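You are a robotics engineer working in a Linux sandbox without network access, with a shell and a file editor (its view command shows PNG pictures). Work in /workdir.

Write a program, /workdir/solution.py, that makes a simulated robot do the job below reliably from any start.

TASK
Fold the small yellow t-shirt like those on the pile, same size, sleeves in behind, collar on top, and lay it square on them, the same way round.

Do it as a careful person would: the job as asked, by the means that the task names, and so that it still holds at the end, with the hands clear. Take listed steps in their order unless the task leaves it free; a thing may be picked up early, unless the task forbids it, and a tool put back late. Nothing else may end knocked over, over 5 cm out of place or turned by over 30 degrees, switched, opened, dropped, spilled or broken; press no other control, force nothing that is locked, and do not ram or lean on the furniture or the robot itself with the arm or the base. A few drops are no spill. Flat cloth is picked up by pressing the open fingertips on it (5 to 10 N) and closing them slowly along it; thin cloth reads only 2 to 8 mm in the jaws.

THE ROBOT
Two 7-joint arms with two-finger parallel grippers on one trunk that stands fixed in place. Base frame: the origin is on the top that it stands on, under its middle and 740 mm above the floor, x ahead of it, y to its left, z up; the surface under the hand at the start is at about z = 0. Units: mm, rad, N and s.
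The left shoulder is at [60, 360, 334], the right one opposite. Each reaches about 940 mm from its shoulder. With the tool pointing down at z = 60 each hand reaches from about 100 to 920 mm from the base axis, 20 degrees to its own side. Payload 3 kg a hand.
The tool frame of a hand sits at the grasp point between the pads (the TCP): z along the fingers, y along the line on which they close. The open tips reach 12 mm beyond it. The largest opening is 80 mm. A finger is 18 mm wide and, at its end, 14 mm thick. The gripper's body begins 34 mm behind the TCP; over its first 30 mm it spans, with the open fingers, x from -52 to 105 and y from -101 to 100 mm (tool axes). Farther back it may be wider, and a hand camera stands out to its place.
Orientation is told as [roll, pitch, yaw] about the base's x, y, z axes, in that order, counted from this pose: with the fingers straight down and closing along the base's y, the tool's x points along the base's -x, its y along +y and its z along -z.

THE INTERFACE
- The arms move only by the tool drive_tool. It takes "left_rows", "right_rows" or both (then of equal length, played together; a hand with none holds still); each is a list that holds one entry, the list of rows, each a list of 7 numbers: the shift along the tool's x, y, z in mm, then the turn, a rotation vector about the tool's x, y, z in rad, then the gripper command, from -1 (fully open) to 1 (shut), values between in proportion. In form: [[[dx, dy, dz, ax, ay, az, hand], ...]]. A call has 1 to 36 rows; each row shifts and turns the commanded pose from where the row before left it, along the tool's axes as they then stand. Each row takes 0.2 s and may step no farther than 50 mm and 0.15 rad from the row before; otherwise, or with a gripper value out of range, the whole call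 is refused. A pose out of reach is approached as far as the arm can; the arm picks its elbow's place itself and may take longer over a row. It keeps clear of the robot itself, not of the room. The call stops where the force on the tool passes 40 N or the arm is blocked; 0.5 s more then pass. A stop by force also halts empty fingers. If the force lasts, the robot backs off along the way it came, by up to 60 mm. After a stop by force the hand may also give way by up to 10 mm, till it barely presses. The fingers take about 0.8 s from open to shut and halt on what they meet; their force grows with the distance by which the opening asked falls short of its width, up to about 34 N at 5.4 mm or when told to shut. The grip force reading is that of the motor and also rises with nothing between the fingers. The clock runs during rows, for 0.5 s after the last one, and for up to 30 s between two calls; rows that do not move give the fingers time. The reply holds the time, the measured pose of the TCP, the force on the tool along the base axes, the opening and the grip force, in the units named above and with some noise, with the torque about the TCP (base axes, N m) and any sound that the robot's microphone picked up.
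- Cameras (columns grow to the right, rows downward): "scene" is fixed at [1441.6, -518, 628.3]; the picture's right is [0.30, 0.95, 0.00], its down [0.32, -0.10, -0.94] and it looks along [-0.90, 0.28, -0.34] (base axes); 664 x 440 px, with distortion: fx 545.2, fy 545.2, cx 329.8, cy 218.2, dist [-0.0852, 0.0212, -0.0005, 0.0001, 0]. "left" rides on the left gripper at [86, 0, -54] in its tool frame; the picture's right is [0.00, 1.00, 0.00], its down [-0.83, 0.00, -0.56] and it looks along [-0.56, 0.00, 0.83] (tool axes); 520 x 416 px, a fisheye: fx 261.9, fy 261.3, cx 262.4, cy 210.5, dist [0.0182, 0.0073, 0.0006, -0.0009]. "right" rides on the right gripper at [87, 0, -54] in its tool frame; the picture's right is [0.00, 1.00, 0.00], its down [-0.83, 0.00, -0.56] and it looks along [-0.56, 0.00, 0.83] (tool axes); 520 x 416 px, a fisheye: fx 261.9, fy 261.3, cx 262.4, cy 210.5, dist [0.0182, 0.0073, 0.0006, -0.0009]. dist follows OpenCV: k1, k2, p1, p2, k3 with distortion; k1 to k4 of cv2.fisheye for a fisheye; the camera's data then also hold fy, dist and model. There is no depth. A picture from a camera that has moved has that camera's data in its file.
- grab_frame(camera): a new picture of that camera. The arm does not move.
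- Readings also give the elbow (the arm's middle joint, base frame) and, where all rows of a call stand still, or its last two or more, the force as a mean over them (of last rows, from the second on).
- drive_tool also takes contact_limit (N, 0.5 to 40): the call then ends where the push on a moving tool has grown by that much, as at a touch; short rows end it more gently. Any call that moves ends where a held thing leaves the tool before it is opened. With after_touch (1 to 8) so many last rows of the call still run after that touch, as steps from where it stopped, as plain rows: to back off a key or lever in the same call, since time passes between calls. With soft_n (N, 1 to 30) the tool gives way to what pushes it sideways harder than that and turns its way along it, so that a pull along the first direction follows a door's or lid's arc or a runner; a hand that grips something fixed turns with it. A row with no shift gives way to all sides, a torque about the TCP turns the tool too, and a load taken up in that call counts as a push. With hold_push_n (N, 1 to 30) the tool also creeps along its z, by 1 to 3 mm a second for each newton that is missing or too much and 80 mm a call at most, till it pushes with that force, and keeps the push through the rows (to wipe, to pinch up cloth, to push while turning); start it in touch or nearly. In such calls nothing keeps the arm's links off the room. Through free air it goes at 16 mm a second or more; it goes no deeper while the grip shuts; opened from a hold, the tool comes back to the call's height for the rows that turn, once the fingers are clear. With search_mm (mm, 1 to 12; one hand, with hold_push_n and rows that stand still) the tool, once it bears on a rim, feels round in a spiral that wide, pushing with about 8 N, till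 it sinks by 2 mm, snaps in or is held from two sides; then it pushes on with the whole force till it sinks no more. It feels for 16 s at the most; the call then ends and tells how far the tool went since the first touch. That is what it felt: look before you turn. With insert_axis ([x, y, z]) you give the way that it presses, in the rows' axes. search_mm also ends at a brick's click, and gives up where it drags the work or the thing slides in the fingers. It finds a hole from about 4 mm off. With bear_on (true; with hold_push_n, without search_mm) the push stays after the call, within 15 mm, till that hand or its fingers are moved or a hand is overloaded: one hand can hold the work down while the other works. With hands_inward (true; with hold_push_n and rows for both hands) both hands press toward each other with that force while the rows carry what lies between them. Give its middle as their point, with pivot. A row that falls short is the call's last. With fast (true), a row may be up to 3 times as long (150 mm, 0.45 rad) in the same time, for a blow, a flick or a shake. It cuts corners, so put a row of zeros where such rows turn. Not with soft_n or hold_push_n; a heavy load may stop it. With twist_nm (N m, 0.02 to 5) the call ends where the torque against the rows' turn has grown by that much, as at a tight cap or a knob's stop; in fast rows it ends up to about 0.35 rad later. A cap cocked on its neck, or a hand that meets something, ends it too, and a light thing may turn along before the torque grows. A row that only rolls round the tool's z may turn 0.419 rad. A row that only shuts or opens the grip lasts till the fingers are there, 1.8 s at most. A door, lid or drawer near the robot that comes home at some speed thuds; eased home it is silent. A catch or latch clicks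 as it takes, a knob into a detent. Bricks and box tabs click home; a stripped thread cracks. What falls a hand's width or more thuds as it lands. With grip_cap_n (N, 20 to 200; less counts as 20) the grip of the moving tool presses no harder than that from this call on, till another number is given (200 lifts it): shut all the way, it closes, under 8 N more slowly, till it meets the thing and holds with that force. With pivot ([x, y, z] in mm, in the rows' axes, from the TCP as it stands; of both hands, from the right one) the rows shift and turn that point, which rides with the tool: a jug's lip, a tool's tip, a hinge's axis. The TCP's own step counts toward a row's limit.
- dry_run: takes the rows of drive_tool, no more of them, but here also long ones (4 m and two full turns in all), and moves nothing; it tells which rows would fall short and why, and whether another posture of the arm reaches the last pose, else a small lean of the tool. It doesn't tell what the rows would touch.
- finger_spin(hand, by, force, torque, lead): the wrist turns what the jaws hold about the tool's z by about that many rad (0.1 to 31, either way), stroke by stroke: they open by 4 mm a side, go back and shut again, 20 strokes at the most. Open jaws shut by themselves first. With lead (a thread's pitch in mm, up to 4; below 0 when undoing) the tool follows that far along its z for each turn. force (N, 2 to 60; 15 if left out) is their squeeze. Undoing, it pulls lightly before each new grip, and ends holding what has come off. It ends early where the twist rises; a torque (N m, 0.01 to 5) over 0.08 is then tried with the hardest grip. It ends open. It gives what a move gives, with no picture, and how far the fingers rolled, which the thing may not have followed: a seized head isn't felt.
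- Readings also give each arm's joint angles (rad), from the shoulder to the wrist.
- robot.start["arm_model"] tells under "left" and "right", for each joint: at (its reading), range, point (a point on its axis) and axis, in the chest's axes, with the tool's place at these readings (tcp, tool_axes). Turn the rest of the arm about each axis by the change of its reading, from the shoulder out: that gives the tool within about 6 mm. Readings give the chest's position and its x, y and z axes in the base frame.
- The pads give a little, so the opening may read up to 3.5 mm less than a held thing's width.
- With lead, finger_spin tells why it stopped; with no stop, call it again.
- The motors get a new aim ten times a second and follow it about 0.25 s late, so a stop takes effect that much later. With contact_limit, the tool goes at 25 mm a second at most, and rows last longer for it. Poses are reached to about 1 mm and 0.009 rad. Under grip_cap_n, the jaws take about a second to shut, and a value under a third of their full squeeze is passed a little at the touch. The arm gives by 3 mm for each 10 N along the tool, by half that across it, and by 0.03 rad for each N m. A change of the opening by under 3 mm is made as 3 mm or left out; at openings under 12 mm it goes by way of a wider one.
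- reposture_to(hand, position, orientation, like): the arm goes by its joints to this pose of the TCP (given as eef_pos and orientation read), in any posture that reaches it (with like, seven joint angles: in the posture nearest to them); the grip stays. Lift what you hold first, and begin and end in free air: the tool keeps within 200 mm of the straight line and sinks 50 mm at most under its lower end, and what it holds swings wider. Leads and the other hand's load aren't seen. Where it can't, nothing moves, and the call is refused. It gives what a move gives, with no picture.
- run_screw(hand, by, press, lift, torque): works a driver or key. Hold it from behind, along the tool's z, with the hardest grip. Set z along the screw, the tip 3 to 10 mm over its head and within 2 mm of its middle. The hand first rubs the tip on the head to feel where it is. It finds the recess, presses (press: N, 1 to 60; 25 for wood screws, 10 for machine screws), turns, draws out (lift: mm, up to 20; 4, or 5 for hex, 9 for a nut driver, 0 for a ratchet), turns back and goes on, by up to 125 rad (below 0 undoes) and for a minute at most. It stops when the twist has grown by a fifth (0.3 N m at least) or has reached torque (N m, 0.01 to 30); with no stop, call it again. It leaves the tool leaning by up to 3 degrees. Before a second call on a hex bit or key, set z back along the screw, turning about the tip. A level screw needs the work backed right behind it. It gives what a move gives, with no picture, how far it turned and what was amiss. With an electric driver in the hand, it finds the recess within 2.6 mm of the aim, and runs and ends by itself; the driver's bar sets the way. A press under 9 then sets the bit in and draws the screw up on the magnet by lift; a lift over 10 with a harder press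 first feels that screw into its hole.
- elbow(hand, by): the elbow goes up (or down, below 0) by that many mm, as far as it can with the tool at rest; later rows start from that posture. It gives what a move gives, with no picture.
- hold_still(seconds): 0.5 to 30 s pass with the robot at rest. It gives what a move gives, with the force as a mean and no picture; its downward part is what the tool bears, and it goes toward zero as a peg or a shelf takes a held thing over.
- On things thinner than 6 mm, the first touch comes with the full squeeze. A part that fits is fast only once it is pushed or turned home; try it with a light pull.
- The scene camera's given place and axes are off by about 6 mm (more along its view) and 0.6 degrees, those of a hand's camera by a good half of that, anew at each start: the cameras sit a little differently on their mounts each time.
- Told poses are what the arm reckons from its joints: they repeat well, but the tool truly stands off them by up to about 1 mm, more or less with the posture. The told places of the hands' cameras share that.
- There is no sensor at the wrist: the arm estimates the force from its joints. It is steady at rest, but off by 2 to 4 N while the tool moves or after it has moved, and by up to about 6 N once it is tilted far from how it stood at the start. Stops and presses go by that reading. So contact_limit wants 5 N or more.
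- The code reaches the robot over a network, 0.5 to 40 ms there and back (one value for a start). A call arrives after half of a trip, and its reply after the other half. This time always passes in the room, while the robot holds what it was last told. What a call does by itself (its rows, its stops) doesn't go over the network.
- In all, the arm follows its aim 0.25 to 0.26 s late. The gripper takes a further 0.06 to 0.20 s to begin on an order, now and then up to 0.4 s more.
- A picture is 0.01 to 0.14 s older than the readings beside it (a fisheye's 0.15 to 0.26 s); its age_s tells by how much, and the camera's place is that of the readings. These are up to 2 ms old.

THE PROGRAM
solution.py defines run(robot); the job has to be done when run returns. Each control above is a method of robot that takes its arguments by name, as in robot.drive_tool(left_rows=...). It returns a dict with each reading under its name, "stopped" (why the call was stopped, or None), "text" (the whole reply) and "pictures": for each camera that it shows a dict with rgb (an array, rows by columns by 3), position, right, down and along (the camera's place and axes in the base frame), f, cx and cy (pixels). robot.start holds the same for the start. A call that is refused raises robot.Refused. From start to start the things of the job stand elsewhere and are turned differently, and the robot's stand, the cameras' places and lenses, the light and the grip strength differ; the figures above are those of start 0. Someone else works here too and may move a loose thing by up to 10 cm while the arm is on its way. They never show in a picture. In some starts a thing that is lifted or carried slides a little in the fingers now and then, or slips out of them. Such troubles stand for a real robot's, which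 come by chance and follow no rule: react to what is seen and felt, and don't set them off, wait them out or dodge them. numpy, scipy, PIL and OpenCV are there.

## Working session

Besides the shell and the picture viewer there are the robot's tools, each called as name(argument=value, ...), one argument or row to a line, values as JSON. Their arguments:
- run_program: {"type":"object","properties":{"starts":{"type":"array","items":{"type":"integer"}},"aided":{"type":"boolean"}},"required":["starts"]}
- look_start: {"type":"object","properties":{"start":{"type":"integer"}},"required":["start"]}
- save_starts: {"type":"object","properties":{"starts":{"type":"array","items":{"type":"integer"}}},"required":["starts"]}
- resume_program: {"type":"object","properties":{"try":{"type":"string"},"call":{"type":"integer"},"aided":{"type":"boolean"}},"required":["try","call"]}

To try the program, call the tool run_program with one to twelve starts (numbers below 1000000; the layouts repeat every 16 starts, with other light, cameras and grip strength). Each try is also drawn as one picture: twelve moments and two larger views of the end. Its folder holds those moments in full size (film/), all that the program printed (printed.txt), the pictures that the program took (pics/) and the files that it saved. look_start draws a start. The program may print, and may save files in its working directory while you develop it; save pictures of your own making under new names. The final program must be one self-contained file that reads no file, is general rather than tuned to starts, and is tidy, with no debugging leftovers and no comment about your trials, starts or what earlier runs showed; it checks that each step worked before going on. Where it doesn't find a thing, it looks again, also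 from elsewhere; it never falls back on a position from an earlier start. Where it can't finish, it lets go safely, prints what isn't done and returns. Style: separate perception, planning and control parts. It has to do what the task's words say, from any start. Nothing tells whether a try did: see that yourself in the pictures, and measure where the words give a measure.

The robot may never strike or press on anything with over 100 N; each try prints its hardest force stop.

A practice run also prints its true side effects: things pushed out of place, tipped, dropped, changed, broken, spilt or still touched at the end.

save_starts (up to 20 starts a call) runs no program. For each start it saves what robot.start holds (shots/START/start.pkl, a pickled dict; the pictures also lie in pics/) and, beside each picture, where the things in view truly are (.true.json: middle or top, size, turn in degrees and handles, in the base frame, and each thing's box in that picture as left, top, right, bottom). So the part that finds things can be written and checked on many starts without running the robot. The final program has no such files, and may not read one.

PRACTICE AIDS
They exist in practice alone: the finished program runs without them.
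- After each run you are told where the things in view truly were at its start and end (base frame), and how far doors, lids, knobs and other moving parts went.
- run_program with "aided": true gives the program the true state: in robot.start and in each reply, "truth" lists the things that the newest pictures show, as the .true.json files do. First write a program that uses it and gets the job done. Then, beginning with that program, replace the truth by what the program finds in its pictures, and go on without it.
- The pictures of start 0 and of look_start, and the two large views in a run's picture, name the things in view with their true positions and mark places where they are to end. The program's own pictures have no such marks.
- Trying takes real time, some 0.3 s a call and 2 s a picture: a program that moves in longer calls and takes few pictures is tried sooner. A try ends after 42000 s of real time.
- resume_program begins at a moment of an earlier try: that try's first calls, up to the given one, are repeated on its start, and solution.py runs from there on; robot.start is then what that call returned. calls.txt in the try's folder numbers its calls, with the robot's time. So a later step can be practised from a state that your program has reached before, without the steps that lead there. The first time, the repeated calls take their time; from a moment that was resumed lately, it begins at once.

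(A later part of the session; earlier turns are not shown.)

```bash
cd /workdir; ls; ls src dev sim tmp runs; wc -l src/* dev/*.py sim/*.py
```

```text
dev
pics
runs
shots
sim
solution.py
src
start0
tmp
dev:
b.sh
base.py
build.py
cam.py
coll.py
dbg.py
e1.py
e10.py
e11.py
e12.py
e13.py
e14.py
e2.py
e3.py
e4.py
e5.py
e6.py
e7.py
e8.py
e9.py
fake.py
fitreal.py
iksim.py
kin.py
lib7.py
off.py
pics.py
q.py
sc.py
tools.py
v2.py
views.py

runs:
002_start0
003_start0
004_start1
004_start2
004_start3
004_start4
004_start5
004_start6
004_start7
004_start8
005_start0
005_start10
005_start11
005_start12
005_start13
005_start14
005_start15
005_start9
006_start0
007_start0
007_start10
007_start12
007_start2
007_start7
007_start9
008_start1
008_start11
008_start15
008_start6
009_start1
009_start11
009_start13
009_start15
009_start4
009_start6
010_start13
011_start13
012_start15
013_start13
014_start0
014_start15
014_start2
014_start3
014_start6
014_start8
015_start0
015_start12
015_start15
015_start2
015_start4
015_start8
016_start0
016_start12
016_start15
016_start2
016_start4
016_start8
017_start12

sim:
acts.py
cloth.py
e1.py
jit.py
learn.py
pol1.py
t1.py
t2.py
t3.py
t4.py
t5.py
t_jit.py
try.py

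src:
10_geometry.py
20_vision.py
22_table.py
25_pattern.py
30_planning.py
35_kinematics.py
40_control.py
45_handling.py

tmp:
a.png
all0.png
all1.png
b.png
fake
learn
learn_a.txt
learn_b.txt
log.txt
o1
o2
patch.py
pc.py
pd.py
pk.py
pl.py
pp.py
pq.py
pr.py
pre.py
sc.py
states
t.py
v01_s1turn.png
v01_start.png
v02_s2turn.png
v02_trail1.png
v03_trail2.png
v04_diag.png
v05_turn.png
v06_foldA.png
z.py
    65 src/10_geometry.py
    63 src/20_vision.py
    25 src/22_table.py
   144 src/25_pattern.py
    66 src/30_planning.py
   131 src/35_kinematics.py
    96 src/40_control.py
   130 src/45_handling.py
   122 dev/base.py
     4 dev/build.py
    86 dev/cam.py
    22 dev/coll.py
   104 dev/dbg.py
    19 dev/e1.py
    39 dev/e10.py
    73 dev/e11.py
   128 dev/e12.py
    63 dev/e13.py
    93 dev/e14.py
    26 dev/e2.py
     7 dev/e3.py
    20 dev/e4.py
    61 dev/e5.py
    28 dev/e6.py
    41 dev/e7.py
    24 dev/e8.py
    30 dev/e9.py
    59 dev/fake.py
    11 dev/fitreal.py
    40 dev/iksim.py
    30 dev/kin.py
    65 dev/lib7.py
     9 dev/off.py
    10 dev/pics.py
    16 dev/q.py
    11 dev/sc.py
    28 dev/tools.py
    12 dev/v2.py
    25 dev/views.py
   148 sim/acts.py
   541 sim/cloth.py
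    24 sim/e1.py
   281 sim/jit.py
    72 sim/learn.py
    73 sim/pol1.py
    12 sim/t1.py
    15 sim/t2.py
    24 sim/t3.py
    27 sim/t4.py
    42 sim/t5.py
    22 sim/t_jit.py
   110 sim/try.py
  3417 total
```

```bash
cd /workdir; cat src/10_geometry.py src/20_vision.py src/22_table.py
```

```text
from collections import namedtuple

import numpy as np
import cv2
from scipy import ndimage
from scipy.spatial.transform import Rotation

HANDS = ("left", "right")
OTHER = {"left": "right", "right": "left"}
SIDE = {"left": 1, "right": -1}
SHOULDER = {"left": np.array([60.0, 360.0, 334.0]), "right": np.array([60.0, -360.0, 334.0])}
DOWN = np.diag([-1.0, 1.0, -1.0])


class Trouble(Exception):
    """A step did not go as planned."""


# ---------------------------------------------------------------- geometry

def norm(v):
    return np.linalg.norm(v, axis=-1)


def unit(v):
    v = np.asarray(v, float)
    return v / np.maximum(norm(v), 1e-9)[..., None]


def perp(v):
    return np.array([-v[1], v[0]])


def cross2(a, b):
    return a[..., 0] * b[..., 1] - a[..., 1] * b[..., 0]


def turned(points, angle):
    c, s = np.cos(angle), np.sin(angle)
    return np.stack([c * points[..., 0] - s * points[..., 1], s * points[..., 0] + c * points[..., 1]], -1)


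def heading(angle):
    return np.array([np.cos(angle), np.sin(angle)])


def angle_of(v):
    return np.arctan2(v[1], v[0])


def wrap(angle, period=2 * np.pi):
    return (angle + period / 2) % period - period / 2


def at(xy, z):
    return np.array([xy[0], xy[1], z], float)


def rpy(roll=0.0, pitch=0.0, yaw=0.0):
    return Rotation.from_euler("xyz", [roll, pitch, yaw]).as_matrix() @ DOWN


def turn_between(a, b):
    """Rotation vector, in the axes of frame a, that leads to frame b."""
    return Rotation.from_matrix(a.T @ b).as_rotvec()


# ---------------------------------------------------------------- perception: pictures

BOX, RES = (-40, 660, -900, 800), 2.0      # the part of the room that is mapped (x from, to; y from, to), mm a cell
GRID = np.stack(np.meshgrid(np.arange(*BOX[:2], RES), np.arange(*BOX[2:], RES), indexing="ij"), -1)
LENS_LIMIT = 1.04           # rad from the axis of a hand's camera
FINGERS_FROM = 0.22         # rad below that axis


def project(picture, points):
    """Pixels of points in the picture of a hand's camera, and whether the points are in free view."""
    ray = points - picture["position"]
    x, y, z = (ray @ np.asarray(picture[axis]) for axis in ("right", "down", "along"))
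    radius = np.maximum(np.hypot(x, y), 1e-9)
    angle = np.arctan2(radius, z)
    scale = angle * np.polyval([*picture["dist"][::-1], 1], angle ** 2) / radius
    column, row = x * scale * picture["f"] + picture["cx"], y * scale * picture["fy"] + picture["cy"]
    free = (angle < LENS_LIMIT) & (y * scale < FINGERS_FROM) & (row > 1)
    return column, row, free & (column > 1) & (column < picture["rgb"].shape[1] - 2)


def largest(mask):
    labels, count = ndimage.label(mask)
    return labels == 1 + np.argmax(np.bincount(labels.ravel())[1:]) if count else mask


def contrast(a, b):
    return (a - b) / (a + b + 8)


class View:
    """Pictures laid onto a level plane. Each cell has the colour of the camera that looks most steeply at it."""

    def __init__(self, pictures, height=4.0):
        self.pictures = pictures
        points = np.dstack([GRID, np.full(GRID.shape[:2], height)])
        colours, self.free, steep = [], [], []
        for picture in pictures:
            column, row, free = project(picture, points)
            colour = cv2.remap(picture["rgb"], column.astype(np.float32), row.astype(np.float32), cv2.INTER_LINEAR)
            colours.append(cv2.GaussianBlur(colour.astype(np.float32), (0, 0), 0.7))
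            self.free.append(free)
            steep.append(free * unit(picture["position"] - points)[..., 2])
        self.colours, self.free = np.array(colours), np.array(self.free)
        self.seen = self.free.any(0)
        self.rgb = np.take_along_axis(self.colours, np.argmax(steep, 0)[None, ..., None], 0)[0] * self.seen[..., None]

    def agreed(self, masks):
        """The cells that belong to a mask in every picture that shows them."""
        return (masks | ~self.free).all(0) & self.seen

    def shirt(self, table):
        """The cells that the yellow shirt covers, its print included."""
        red, green, blue = np.moveaxis(self.colours, -1, 0)
        warm, leaf = contrast(green, blue), contrast(green, red)
        inside = table.holds(GRID, -6)
        core = largest(ndimage.binary_opening(self.agreed((warm > 0.2) & (leaf < 0.03) & (leaf > -0.22)) & inside))
        if core.sum() * RES ** 2 < 6000:
            return None
        away = ndimage.distance_transform_edt(~core) * RES
        rim = ((warm > 0.13) & (away <= 4)) | ((warm > 0.05) & (leaf > 0.03) & (away < 50))
        return ndimage.binary_fill_holes(largest(core | (self.agreed(rim) & inside)))


class Table:
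    """The top that the robot stands on: its front edge and its two ends."""

    def __init__(self, front, right, left):
        self.front, self.right, self.left = front, right, left

    def holds(self, points, margin=0.0):
        x, y = points[..., 0], points[..., 1]
        return (x < self.front - margin) & (y > self.right + margin) & (y < self.left - margin)


def find_table(view):
    red, _, blue = np.moveaxis(view.rgb, -1, 0)
    tint = contrast(blue, red)
    near = view.seen & (GRID[..., 0] > 150) & (GRID[..., 0] < 400) & (np.abs(GRID[..., 1]) < 450)
    top = largest(ndimage.binary_opening(tint > 0.35 * np.median(tint[near]), iterations=2))
    columns = top.any(0) & view.seen[GRID[:, 0, 0] > 550].any(0)
    if columns.sum() * RES < 400:
        return None
    fronts = np.where(top, GRID[..., 0], -np.inf).max(0)[columns]
    front = np.percentile(fronts, 60)
    across = GRID[0, :, 1][top[(GRID[:, 0, 0] > 200) & (GRID[:, 0, 0] < front)].sum(0) > 10]
    return Table(front, across.min(), across.max())
```

```bash
cd /workdir; cat src/25_pattern.py src/30_planning.py
```

```text
# ---------------------------------------------------------------- perception: the shirt's pattern

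HALF_PATTERN = np.array([(0, 0), (155, 0), (152, 244), (188, 236), (239, 306), (148, 380), (62, 411), (51, 420),
                         (32, 408), (0, 403)], float)       # across from the middle line, up from the hem
PATTERN = np.vstack([HALF_PATTERN, HALF_PATTERN[-2:0:-1] * [-1, 1]])
CHEST = np.array([0.0, 220.0])


def mirrored(points, origin, normal):
    """Folds the points that lie beyond a line back over it."""
    return points - 2 * np.maximum((points - origin) @ normal, 0)[..., None] * normal


class Shape:
    """A region of the table: its outline with outward normals, and the distance from it (negative inside).
    Beyond x = front the region may go on unseen."""

    def __init__(self, mask, front=np.inf, origin=None, step=7.0):
        self.mask, self.front = mask, front
        self.origin = np.array([BOX[0], BOX[2]], float) if origin is None else origin
        ring = max(cv2.findContours(mask.astype(np.uint8), cv2.RETR_EXTERNAL, cv2.CHAIN_APPROX_NONE)[0], key=len)
        ring = ndimage.gaussian_filter1d(ring[:, 0, ::-1] * RES + self.origin, 1.0, axis=0, mode="wrap")
        if cross2(ring, np.roll(ring, -1, 0)).sum() < 0:
            ring = ring[::-1]
        run = np.r_[0, np.cumsum(norm(np.roll(ring, -1, 0) - ring))]
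        along = np.linspace(0, run[-1], max(int(run[-1] / step), 8), endpoint=False)
        self.edge = np.column_stack([np.interp(along, run[:-1], ring[:, k]) for k in (0, 1)])
        self.normals = turned(unit(np.roll(self.edge, -1, 0) - np.roll(self.edge, 1, 0)), -np.pi / 2)
        self.step = step
        outside, inside = (cv2.distanceTransform(m.astype(np.uint8), cv2.DIST_L2, 5) for m in (~mask, mask))
        self.field = RES * np.where(mask, 0.5 - inside, outside - 0.5)
        self.slope = unit(np.dstack(np.gradient(cv2.GaussianBlur(self.field, (0, 0), 2.0))))
        self.points = np.argwhere(mask) * RES + self.origin
        self.sparse = np.argwhere(mask[::7, ::7]) * 7 * RES + self.origin
        self.area = len(self.points) * RES ** 2
        self.centre = self.points.mean(0)

    def cells(self, points):
        cell = np.clip(np.round((points - self.origin) / RES).astype(int), 0, np.array(self.mask.shape) - 1)
        return cell[..., 0], cell[..., 1]

    def distance(self, points):
        return self.field[self.cells(np.minimum(points, [self.front - 4, np.inf]))]

    def agreement(self, points, normals, slack=7.0):
        """How well each point, with its normal, lies on the outline (0 to 1)."""
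        cells = self.cells(points)
        facing = np.clip(((self.slope[cells] * normals).sum(-1) - 0.8) / 0.15, 0, 1)
        return facing * np.exp(-(self.field[cells] / slack) ** 2) * (points[..., 0] < self.front - 6)

    def inward(self, point, reach=45.0):
        return unit(self.points[norm(self.points - point) < reach].mean(0) - point)

    def sharpness(self, reach=40.0):
        """For each point of the outline: 0 where it runs straight, towards 1 at a tip."""
        covered = (norm(self.edge[:, None] - self.points[::3]) < reach).sum(1) * 3 * RES ** 2
        return 1 - covered / (np.pi * reach ** 2 / 2)

    def creases(self, count=3):
        """The longest straight stretches of the hull, as (point, outward normal)."""
        hull = cv2.approxPolyDP(cv2.convexHull(self.edge.astype(np.float32)), 14, True)[:, 0].astype(float)
        sides = np.roll(hull, -1, 0) - hull
        lines = []
        for k in np.argsort(-norm(sides) * (hull[:, 0] + sides[:, 0] / 2 < self.front - 10))[:count]:
            normal = unit(perp(sides[k]))
            normal *= np.sign(normal @ (hull[k] + sides[k] / 2 - self.centre))
            share = (self.edge - hull[k]) @ sides[k] / (sides[k] @ sides[k])
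            depth = ((self.edge - hull[k]) @ normal)[(share > 0.1) & (share < 0.9) & (self.normals @ normal > 0.5)]
            lines.append((hull[k] + normal * (4 + (np.median(depth) if len(depth) else 0)), normal))
        return lines


def pattern_shape():
    origin = np.array([-400.0, -180.0])
    mask = np.zeros((400, 400), np.uint8)
    cv2.fillPoly(mask, [np.round((PATTERN - origin)[:, ::-1] / RES * 8).astype(np.int32)], 1, shift=3)
    return Shape(mask > 0, origin=origin)


SHIRT = pattern_shape()


class Lie:
    """How the shirt lies: the place of its pattern, and the line along which a part is folded back."""

    def __init__(self, shape, angle, chest, crease):
        self.shape, self.angle, self.chest, self.crease = shape, angle, chest, crease
        origin, normal = crease
        spread, normals = self.spread(SHIRT.edge), turned(SHIRT.normals, angle)
        self.beyond = (spread - origin) @ normal
        flap = self.beyond > 0
        self.edge = mirrored(spread, origin, normal)
        self.normals = normals - 2 * (flap * (normals @ normal))[:, None] * normal
        self.seen = shape.agreement(self.edge, self.normals, np.where(flap, 12.0, 7.0)) * (np.abs(self.beyond) > 12)
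        body = self.spread(SHIRT.sparse)
        self.flap_share = np.mean((body - origin) @ normal > 0)
        self.missing = np.clip((shape.distance(mirrored(body, origin, normal)) - 4) / 12, 0, 1).mean()
        extra = np.minimum(SHIRT.distance(self.pattern(shape.sparse)), SHIRT.distance(self.pattern(self.image(shape.sparse))))
        self.extra = np.clip((extra - 4) / 12, 0, 1).sum() / len(SHIRT.sparse)
        self.score = SHIRT.step * (self.seen * np.where(flap, 0.4, 1.0)).sum() - 1500 * self.missing - 5000 * self.extra

    def spread(self, pattern_points):
        return self.chest + turned(np.asarray(pattern_points, float) - CHEST, self.angle)

    def pattern(self, points):
        return CHEST + turned(points - self.chest, -self.angle)

    def image(self, points):
        origin, normal = self.crease
        return points - 2 * ((points - origin) @ normal)[..., None] * normal


def pattern_places(shape, count=40):
    """Places of the pattern that share much of their outline with a shape: by votes, then refined."""
    angles, cell, size = np.radians(np.arange(0, 360, 5)), 10.0, 80
    votes = np.zeros((len(angles), size, size), np.float32)
    for k, angle in enumerate(angles):
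        mine, theirs = np.nonzero((shape.normals @ turned(SHIRT.normals, angle).T > 0.95)
                                  & (shape.edge[:, :1] < shape.front - 6))
        shift = shape.edge[mine] - turned(SHIRT.edge - CHEST, angle)[theirs] - shape.centre
        index = np.clip(np.round(shift / cell).astype(int) + size // 2, 0, size - 1)
        votes[k] = np.bincount(index[:, 0] * size + index[:, 1], minlength=size * size).reshape(size, size)
    votes = ndimage.gaussian_filter(votes, (0.4, 0.7, 0.7), mode="wrap")
    peaks = np.argwhere((votes == ndimage.maximum_filter(votes, 3, mode="wrap")) & (votes > 2))
    peaks = peaks[np.argsort(-votes[tuple(peaks.T)])[:3 * count]]
    angle, chest = angles[peaks[:, 0]], shape.centre + (peaks[:, 1:] - size // 2) * cell
    for slack in (14.0, 12.0, 9.0, 7.0, 7.0):
        arm, normals = turned(SHIRT.edge - CHEST, angle[:, None]), turned(SHIRT.normals, angle[:, None])
        weight = shape.agreement(chest[:, None] + arm, normals, slack)
        rows = np.dstack([normals, cross2(arm, normals) / 200])
        step = np.linalg.solve(np.einsum("nk,nki,nkj->nij", weight, rows, rows) + 0.3 * np.eye(3),
                               -np.einsum("nk,nki->ni", weight * shape.distance(chest[:, None] + arm), rows)[..., None])
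        chest, angle = chest + step[:, :2, 0], angle + step[:, 2, 0] / 200
    covered = (shape.distance(chest[:, None] + turned(SHIRT.sparse - CHEST, angle[:, None])) < 4).mean(1)
    best = np.argsort(-(SHIRT.step * weight.sum(1) + 1000 * covered))[:count]
    return zip(angle[best], chest[best])


def fit_shirt(shape):
    creases = shape.creases()
    lies = [Lie(shape, angle, chest, crease) for angle, chest in pattern_places(shape) for crease in creases]
    return max(lies, key=lambda lie: lie.score, default=None)


# ---------------------------------------------------------------- planning: where to take hold

INSET = 20.0                # how far inside the outline a pinch is set
EDGE_ROOM = 32.0            # ... and how far from the table's edge
FOLD_LINE = np.array([(108.0, 14.0), (108.0, 378.0)])


def corners(shape):
    """Places to pinch at the tips of an outline, as (point, sharpness, whether the tip hangs over the edge)."""
    sharpness = shape.sharpness()
    rank = sharpness.copy()
    rank[cv2.convexHull(shape.edge.astype(np.float32), returnPoints=False)[:, 0]] += 0.1
    tips, places = [], []
    for i in np.argsort(-rank):
        if rank[i] > 0.14 and all(norm(shape.edge[i] - shape.edge[j]) > 40 for j in tips):
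            tips.append(i)
    limit = shape.front - EDGE_ROOM
    for i in tips:
        point = shape.edge[i] + INSET * shape.inward(shape.edge[i])
        if point[0] <= limit:
            places.append((point, sharpness[i], 0.0))
        else:
            rim = shape.edge[np.argmin(norm(shape.edge - point) + 1e4 * (shape.edge[:, 0] > limit))]
            places.append((np.minimum(rim + INSET * shape.inward(rim), [limit, np.inf]), 0.0, 1.0))
    return places


def opening_pairs(shape, held):
    """Pairs of tips, the most promising first."""
    places, rated = corners(shape), []
    for i, (a, sharp_a, cut_a) in enumerate(places):
        for b, sharp_b, cut_b in places[:i]:
            span = norm(a - b)
            if span < 110:
                continue
            line = (b - a) / span
            out = perp(line) * np.sign((a - shape.centre) @ perp(line))
            along = (shape.edge - a) @ line
            beyond = np.mean((shape.sparse - a) @ out > 18)
            over = max(-along.min(), 0) + max(along.max() - span, 0)
            fresh = max(min([norm(p - h) for h in held] + [200]) for p in (a, b))
            rated.append((min(span, 380) / 300 - 3 * beyond - over / 400 + 0.5 * min(sharp_a, sharp_b) + fresh / 300
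                          + 0.2 * out[0], a, b))
    return [(a, b) for _, a, b in sorted(rated, key=lambda r: -r[0])]


def fold_line_pairs(lie):
    """The ends of a lengthwise fold line, if they lie open on the table."""
    pairs = []
    for side in (1, -1):
        marks = FOLD_LINE * [side, 1]
        points = lie.spread(marks)
        open_ = (points - lie.crease[0]) @ lie.crease[1] < -30
        alone = SHIRT.distance(lie.pattern(lie.image(points))) > 22
        proved = [lie.seen[norm(SHIRT.edge - mark) < 50].mean() > 0.35 for mark in marks]
        if np.all(open_ & alone & proved & (points[:, 0] < lie.shape.front - EDGE_ROOM + 8)):
            pairs.append(tuple(points))
    return sorted(pairs, key=lambda pair: -pair[0][0] - pair[1][0])


def nearest_x(y, span):
    """How near to the robot two hands can lay cloth down."""
    offsets = np.abs(np.abs(y + np.array([span, -span]) / 2) - SHOULDER["left"][1])
    return SHOULDER["left"][0] + max(np.sqrt(max(185 ** 2 - offsets.min() ** 2, 0)), 95)
```

```bash
cd /workdir; cat src/35_kinematics.py src/40_control.py
```

```text
# ---------------------------------------------------------------- planning: arm postures

MAST = np.array([-15.0, 0.0])
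HAND_BODY = np.array([[x, y, z] for x in (-32, 32) for y in (-101, 101) for z in (-38, -95)]
                     + [[108, 0, -40], [-54, 0, -34]], float)
HAND_BALLS = np.array([[0, -72, -68], [0, 0, -68], [0, 72, -68], [85, 0, -60], [0, 0, -140], [0, 0, -225]], float)
FOREARM_BALLS = ((0, 0), (0, 75), (0.3, 45), (0.6, 10), (1, 0))     # share of the way to the elbow, sideways bulge
BALL_RADII = np.array([34, 45, 34, 24, 48, 50, 52, 52, 56, 62, 72], float)
MAX_STEP, MAX_TURN, YAW_STEP, LEAN_STEP = 49.0, 0.148, 0.115, 0.09
LEAN_STEPS = np.array([(0, 0)] + [r * heading(k * np.pi / 4) for r in (0.03, LEAN_STEP) for k in range(8)])

Posture = namedtuple("Posture", "pos yaw lean frame gap joints balls")


def pair_yaws(left, right):
    """Yaws that close the fingers across the line between two points, with both cameras on the outside."""
    angle = np.pi / 2 + wrap(angle_of(left - right) - np.pi / 2)
    return {"left": angle - np.pi, "right": angle}


def middle_yaw(hand, xy):
    return angle_of(np.asarray(xy[:2]) - SHOULDER[hand][:2]) - 0.6 * SIDE[hand]


def hand_yaw(hand, xy, closing):
    """Of the two yaws that close the fingers along a line, the one nearer the middle of the wrist's range."""
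    middle = middle_yaw(hand, xy)
    return middle + wrap(angle_of(closing) - np.pi / 2 - middle, np.pi)


class Chain:
    """One arm's kinematics, to foresee its postures. The methods work on many postures at once."""

    def __init__(self, hand, model, chest):
        self.hand = hand
        self.rest = np.array(model["at"])
        self.points = np.array(model["point"]) + chest
        self.axes = unit(model["axis"])
        self.tcp = np.array(model["tcp"]) + chest
        self.frame = Rotation.from_matrix(np.array(model["tool_axes"]).T).as_matrix()
        self.range = np.array(model["range"])

    def forward(self, joints):
        steps = Rotation.from_rotvec(((joints - self.rest)[..., None] * self.axes).reshape(-1, 3)).as_matrix()
        steps = steps.reshape(-1, 7, 3, 3)
        turn, shift, points, axes = np.tile(np.eye(3), (len(joints), 1, 1)), 0.0, [], []
        for i in range(7):
            points.append(turn @ self.points[i] + shift)
            axes.append(turn @ self.axes[i])
            turn = turn @ steps[:, i]
            shift = points[i] - turn @ self.points[i]
        return turn @ self.tcp + shift, turn @ self.frame, np.stack(points, 1), np.stack(axes, 1)

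    def step(self, joints, pos, frames, shares=(0.5, 1.0, 1.0), held=()):
        """Joint angles for poses near by, with the least joint motion."""
        for share in shares:
            p, f, points, axes = self.forward(joints)
            jac = np.concatenate([np.cross(axes, p[:, None] - points) / 1000, axes], 2)
            jac[:, held] = 0
            turn = Rotation.from_matrix(frames @ f.transpose(0, 2, 1)).as_rotvec()
            error = share * np.concatenate([(pos - p) / 1000, turn], 1)[..., None]
            change = jac @ np.linalg.solve(jac.transpose(0, 2, 1) @ jac + 1e-4 * np.eye(6), error)
            joints = joints + change[..., 0]
        return joints

    def upright(self, pos, frame, yaw):
        """Joint angles for a pose, with the elbow in the upright plane through the shoulder."""
        side = -SIDE[self.hand]
        bearing = angle_of((pos - 200 * frame[:, 2] - SHOULDER[self.hand])[:2])
        seed = np.array([[side * bearing, -0.1, 0, 2.1, 0, 1.2, side * (bearing - yaw)]])
        joints = self.step(seed, pos, frame[None], shares=[0.2] * 6 + [0.5] * 6 + [1.0] * 3, held=[2])[0]
        return np.clip(joints, *self.range.T)

    def body(self, joints):
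        """The TCP, the corners of the hand, and balls that cover hand, wrist, forearm and elbow."""
        pos, frames, points, axes = self.forward(joints)
        wrist, elbow, bulge = points[:, 5], points[:, 3], -SIDE[self.hand] * axes[:, 5]
        forearm = np.stack([wrist + (elbow - wrist) * share + bulge * out for share, out in FOREARM_BALLS], 1)
        corners, balls = (pos[:, None] + local @ frames.transpose(0, 2, 1) for local in (HAND_BODY, HAND_BALLS))
        return pos, corners, np.concatenate([balls, forearm], 1)

    def strains(self, joints, pos, other):
        """The arm's balls, and how near it comes to each of its limits: 0 is easy, 1 is too near."""
        tcp, corners, balls = self.body(joints)
        gaps = norm(balls[:, :, None] - other.balls) - BALL_RADII[:, None] - BALL_RADII
        gaps[:, :5, :5] += 18
        posts = [(norm(balls[:, :count, :2] - post) - BALL_RADII[:count]).min(1) - radius for post, radius, count in
                 ((SHOULDER[self.hand][:2], 68, 6), (SHOULDER[OTHER[self.hand]][:2], 92, 9), (MAST, 25, 10))]
        margin = np.minimum(joints - self.range[:, 0], self.range[:, 1] - joints).min(1)
        return balls, np.maximum(np.column_stack([
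            (65 - gaps.min((1, 2))) / 50, (45 - np.min(posts, 0)) / 40, (24 - corners[..., 2].min(1)) / 18,
            (0.25 - margin) / 0.24, (1.0 - joints[:, 3]) / 0.55, (-60 - balls[:, -1, 0]) / 80, (norm(tcp - pos) - 5) / 8,
            (np.abs(joints[:, 2]) - 0.5) / 1.0, (np.abs(joints[:, 4]) - 0.5) / 1.3]), 0)

    def advance(self, now, pos, yaw, gap, lean, level, other):
        """The posture one row on, with the lean that suits the arm best, and its greatest strain."""
        wish = lean - now.lean
        steps = np.vstack([LEAN_STEPS, wish * min(1, LEAN_STEP / max(norm(wish), 1e-9))])
        frames = rpy(yaw=yaw) @ Rotation.from_rotvec(np.column_stack([now.lean + steps, 0 * steps[:, 0]])).as_matrix()
        joints = self.step(np.tile(now.joints, (len(steps), 1)), pos, frames)
        balls, strains = self.strains(joints, pos, other)
        roll = 1 + 200 * level * np.exp(-(max(pos[2] - 40, 0) / 70) ** 2)
        cost = (steps - wish) ** 2 @ [roll, 1] + 0.3 * (steps ** 2).sum(1) + 3 * (strains ** 2).sum(1)
        best = np.argmin(cost + 1e6 * (Rotation.from_matrix(now.frame.T @ frames).magnitude() > MAX_TURN))
        return Posture(pos, yaw, now.lean + steps[best], frames[best], gap, joints[best], balls[best]), strains[best].max()


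def plan_rows(chains, start, ways, speed, level):
    """Postures, row by row, through waypoints; and the greatest strain on the way.
    ways holds for each hand the same number of dicts of pos, yaw, gap and lean; what is left out stays."""
    now, rows, worst, leaning = dict(start), {h: [] for h in ways}, 0.0, False
    for count, points in enumerate(zip(*ways.values()), 1):
        points = dict(zip(ways, points))
        begin = {h: np.r_[now[h].pos, now[h].yaw] for h in ways}
        shift = {h: np.r_[w.get("pos", now[h].pos), w.get("yaw", now[h].yaw)] - begin[h] for h, w in points.items()}
        step = min(0.2 * min(w.get("speed", speed) for w in points.values()), MAX_STEP)
        needed = np.ceil(max(max(norm(s[:3]) / step, abs(s[3]) / YAW_STEP, 1) for s in shift.values()) - 1e-6)
        done, extra = 0.0, 8 if level and count == len(next(iter(ways.values()))) else 0
        while done < needed or (leaning and extra):
            extra -= done >= needed
            done, leaning = min(done + (1 / 3 if leaning else 1), needed), False
            for hand, w in points.items():
                pose, before = begin[hand] + shift[hand] * done / needed, now[hand]
                now[hand], strain = chains[hand].advance(before, pose[:3], pose[3], w.get("gap", before.gap),
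                                                         w.get("lean", (0.0, 0.0)), level, now[OTHER[hand]])
                rows[hand].append(now[hand])
                worst = max(worst, strain)
                leaning |= norm(now[hand].lean - before.lean) > 0.08 and (strain > 0.4 or level and pose[2] < 60)
    return rows, max(worst, *(level * abs(now[h].lean[0]) / 0.08 for h in ways))


# ---------------------------------------------------------------- control: the arms

MAX_ROWS = 36
SHUT = 0.0


class Arms:
    """Moves the hands through waypoints in the base frame."""

    def __init__(self, robot):
        self.robot = robot
        self.state = dict(robot.start)
        chest = np.array(self.state["chest position"])
        self.chains = {h: Chain(h, robot.start["arm_model"][h], chest) for h in HANDS}
        self.aim = {}
        for hand in HANDS:
            self.take_reading(hand, SHUT if self.state[hand + "_grasp_force"] > 10 else self.width(hand))

    def pos(self, hand):
        return np.array(self.state[hand + "_eef_pos"], float)

    def width(self, hand):
        return self.state[hand + "_grip_width"]

    def force(self, hand):
        return np.array(self.state[hand + "_ft_force"], float)

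    def joints(self, hand):
        return np.array(self.state[hand + "_joint angles"], float)

    def picture(self, camera):
        return self.robot.grab_frame(camera=camera)["pictures"][camera]

    def take_reading(self, hand, gap):
        """Goes on from where the hand truly is."""
        frame = rpy(*self.state[hand + "_orientation"])
        near = self.aim[hand].yaw if hand in self.aim else middle_yaw(hand, self.pos(hand))
        yaw = near + wrap(np.arctan2(frame[1, 0] + frame[0, 1], frame[0, 0] - frame[1, 1]) + np.pi - near)
        self.aim[hand] = Posture(self.pos(hand), yaw, turn_between(rpy(yaw=yaw), frame)[:2], frame, gap, None, None)

    def postures(self):
        return {h: self.aim[h]._replace(joints=self.joints(h), balls=self.chains[h].body(self.joints(h)[None])[2][0])
                for h in HANDS}

    def plan(self, ways, speed=240.0, level=0, start=None):
        return plan_rows(self.chains, start or self.postures(), ways, speed, level)

    def move(self, ways, speed=240.0, level=0, most=1.0, **options):
        """Plays a way unless it strains an arm. With level, both fingertips end at the same height."""
        rows, strain = self.plan(ways, speed, level)
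        if strain > most:
            raise Trouble("the arms cannot follow the way safely")
        count = len(next(iter(rows.values())))
        return all(self.drive({h: r[k:k + MAX_ROWS] for h, r in rows.items()}, **options)
                   for k in range(0, count, MAX_ROWS))

    def drive(self, postures, **options):
        rows = {}
        for hand, sequence in postures.items():
            listed = []
            for posture in sequence:
                last, self.aim[hand] = self.aim[hand], posture
                row = (*(last.frame.T @ (posture.pos - last.pos)), *turn_between(last.frame, posture.frame),
                       np.clip(1 - posture.gap / 40, -1, 1))
                listed.append([float(v) for v in row])
            rows[hand + "_rows"] = [listed]
        self.state.update(self.robot.drive_tool(**rows, **options))
        arrived = not self.state["stopped"]
        for hand in postures:
            short = norm(self.aim[hand].pos - self.pos(hand)) > 8
            if short or self.state["stopped"]:
                self.take_reading(hand, self.aim[hand].gap)
            arrived &= not short
        return arrived

    def grip(self, hands, gap):
        return self.drive({h: [self.aim[h]._replace(gap=gap)] for h in hands})

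    def travel(self, hand, pos, yaw, tilt=0.0):
        """Goes through free air by the joints, into the posture with the elbow on top."""
        pos, frame = np.asarray(pos, float), rpy(0, tilt, yaw)
        like = self.chains[hand].upright(pos, frame, yaw)
        try:
            self.state.update(self.robot.reposture_to(
                hand=hand, position=pos.tolist(), orientation=[0.0, tilt, float(wrap(yaw))], like=like.tolist()))
        except self.robot.Refused:
            return False
        self.aim[hand] = self.aim[hand]._replace(yaw=yaw)
        self.take_reading(hand, self.aim[hand].gap)
        return norm(self.pos(hand) - pos) < 10

    def straighten(self, hand):
        """Brings the elbow back on top while the hand keeps its place."""
        self.state.update(self.robot.elbow(hand=hand, by=250))
```

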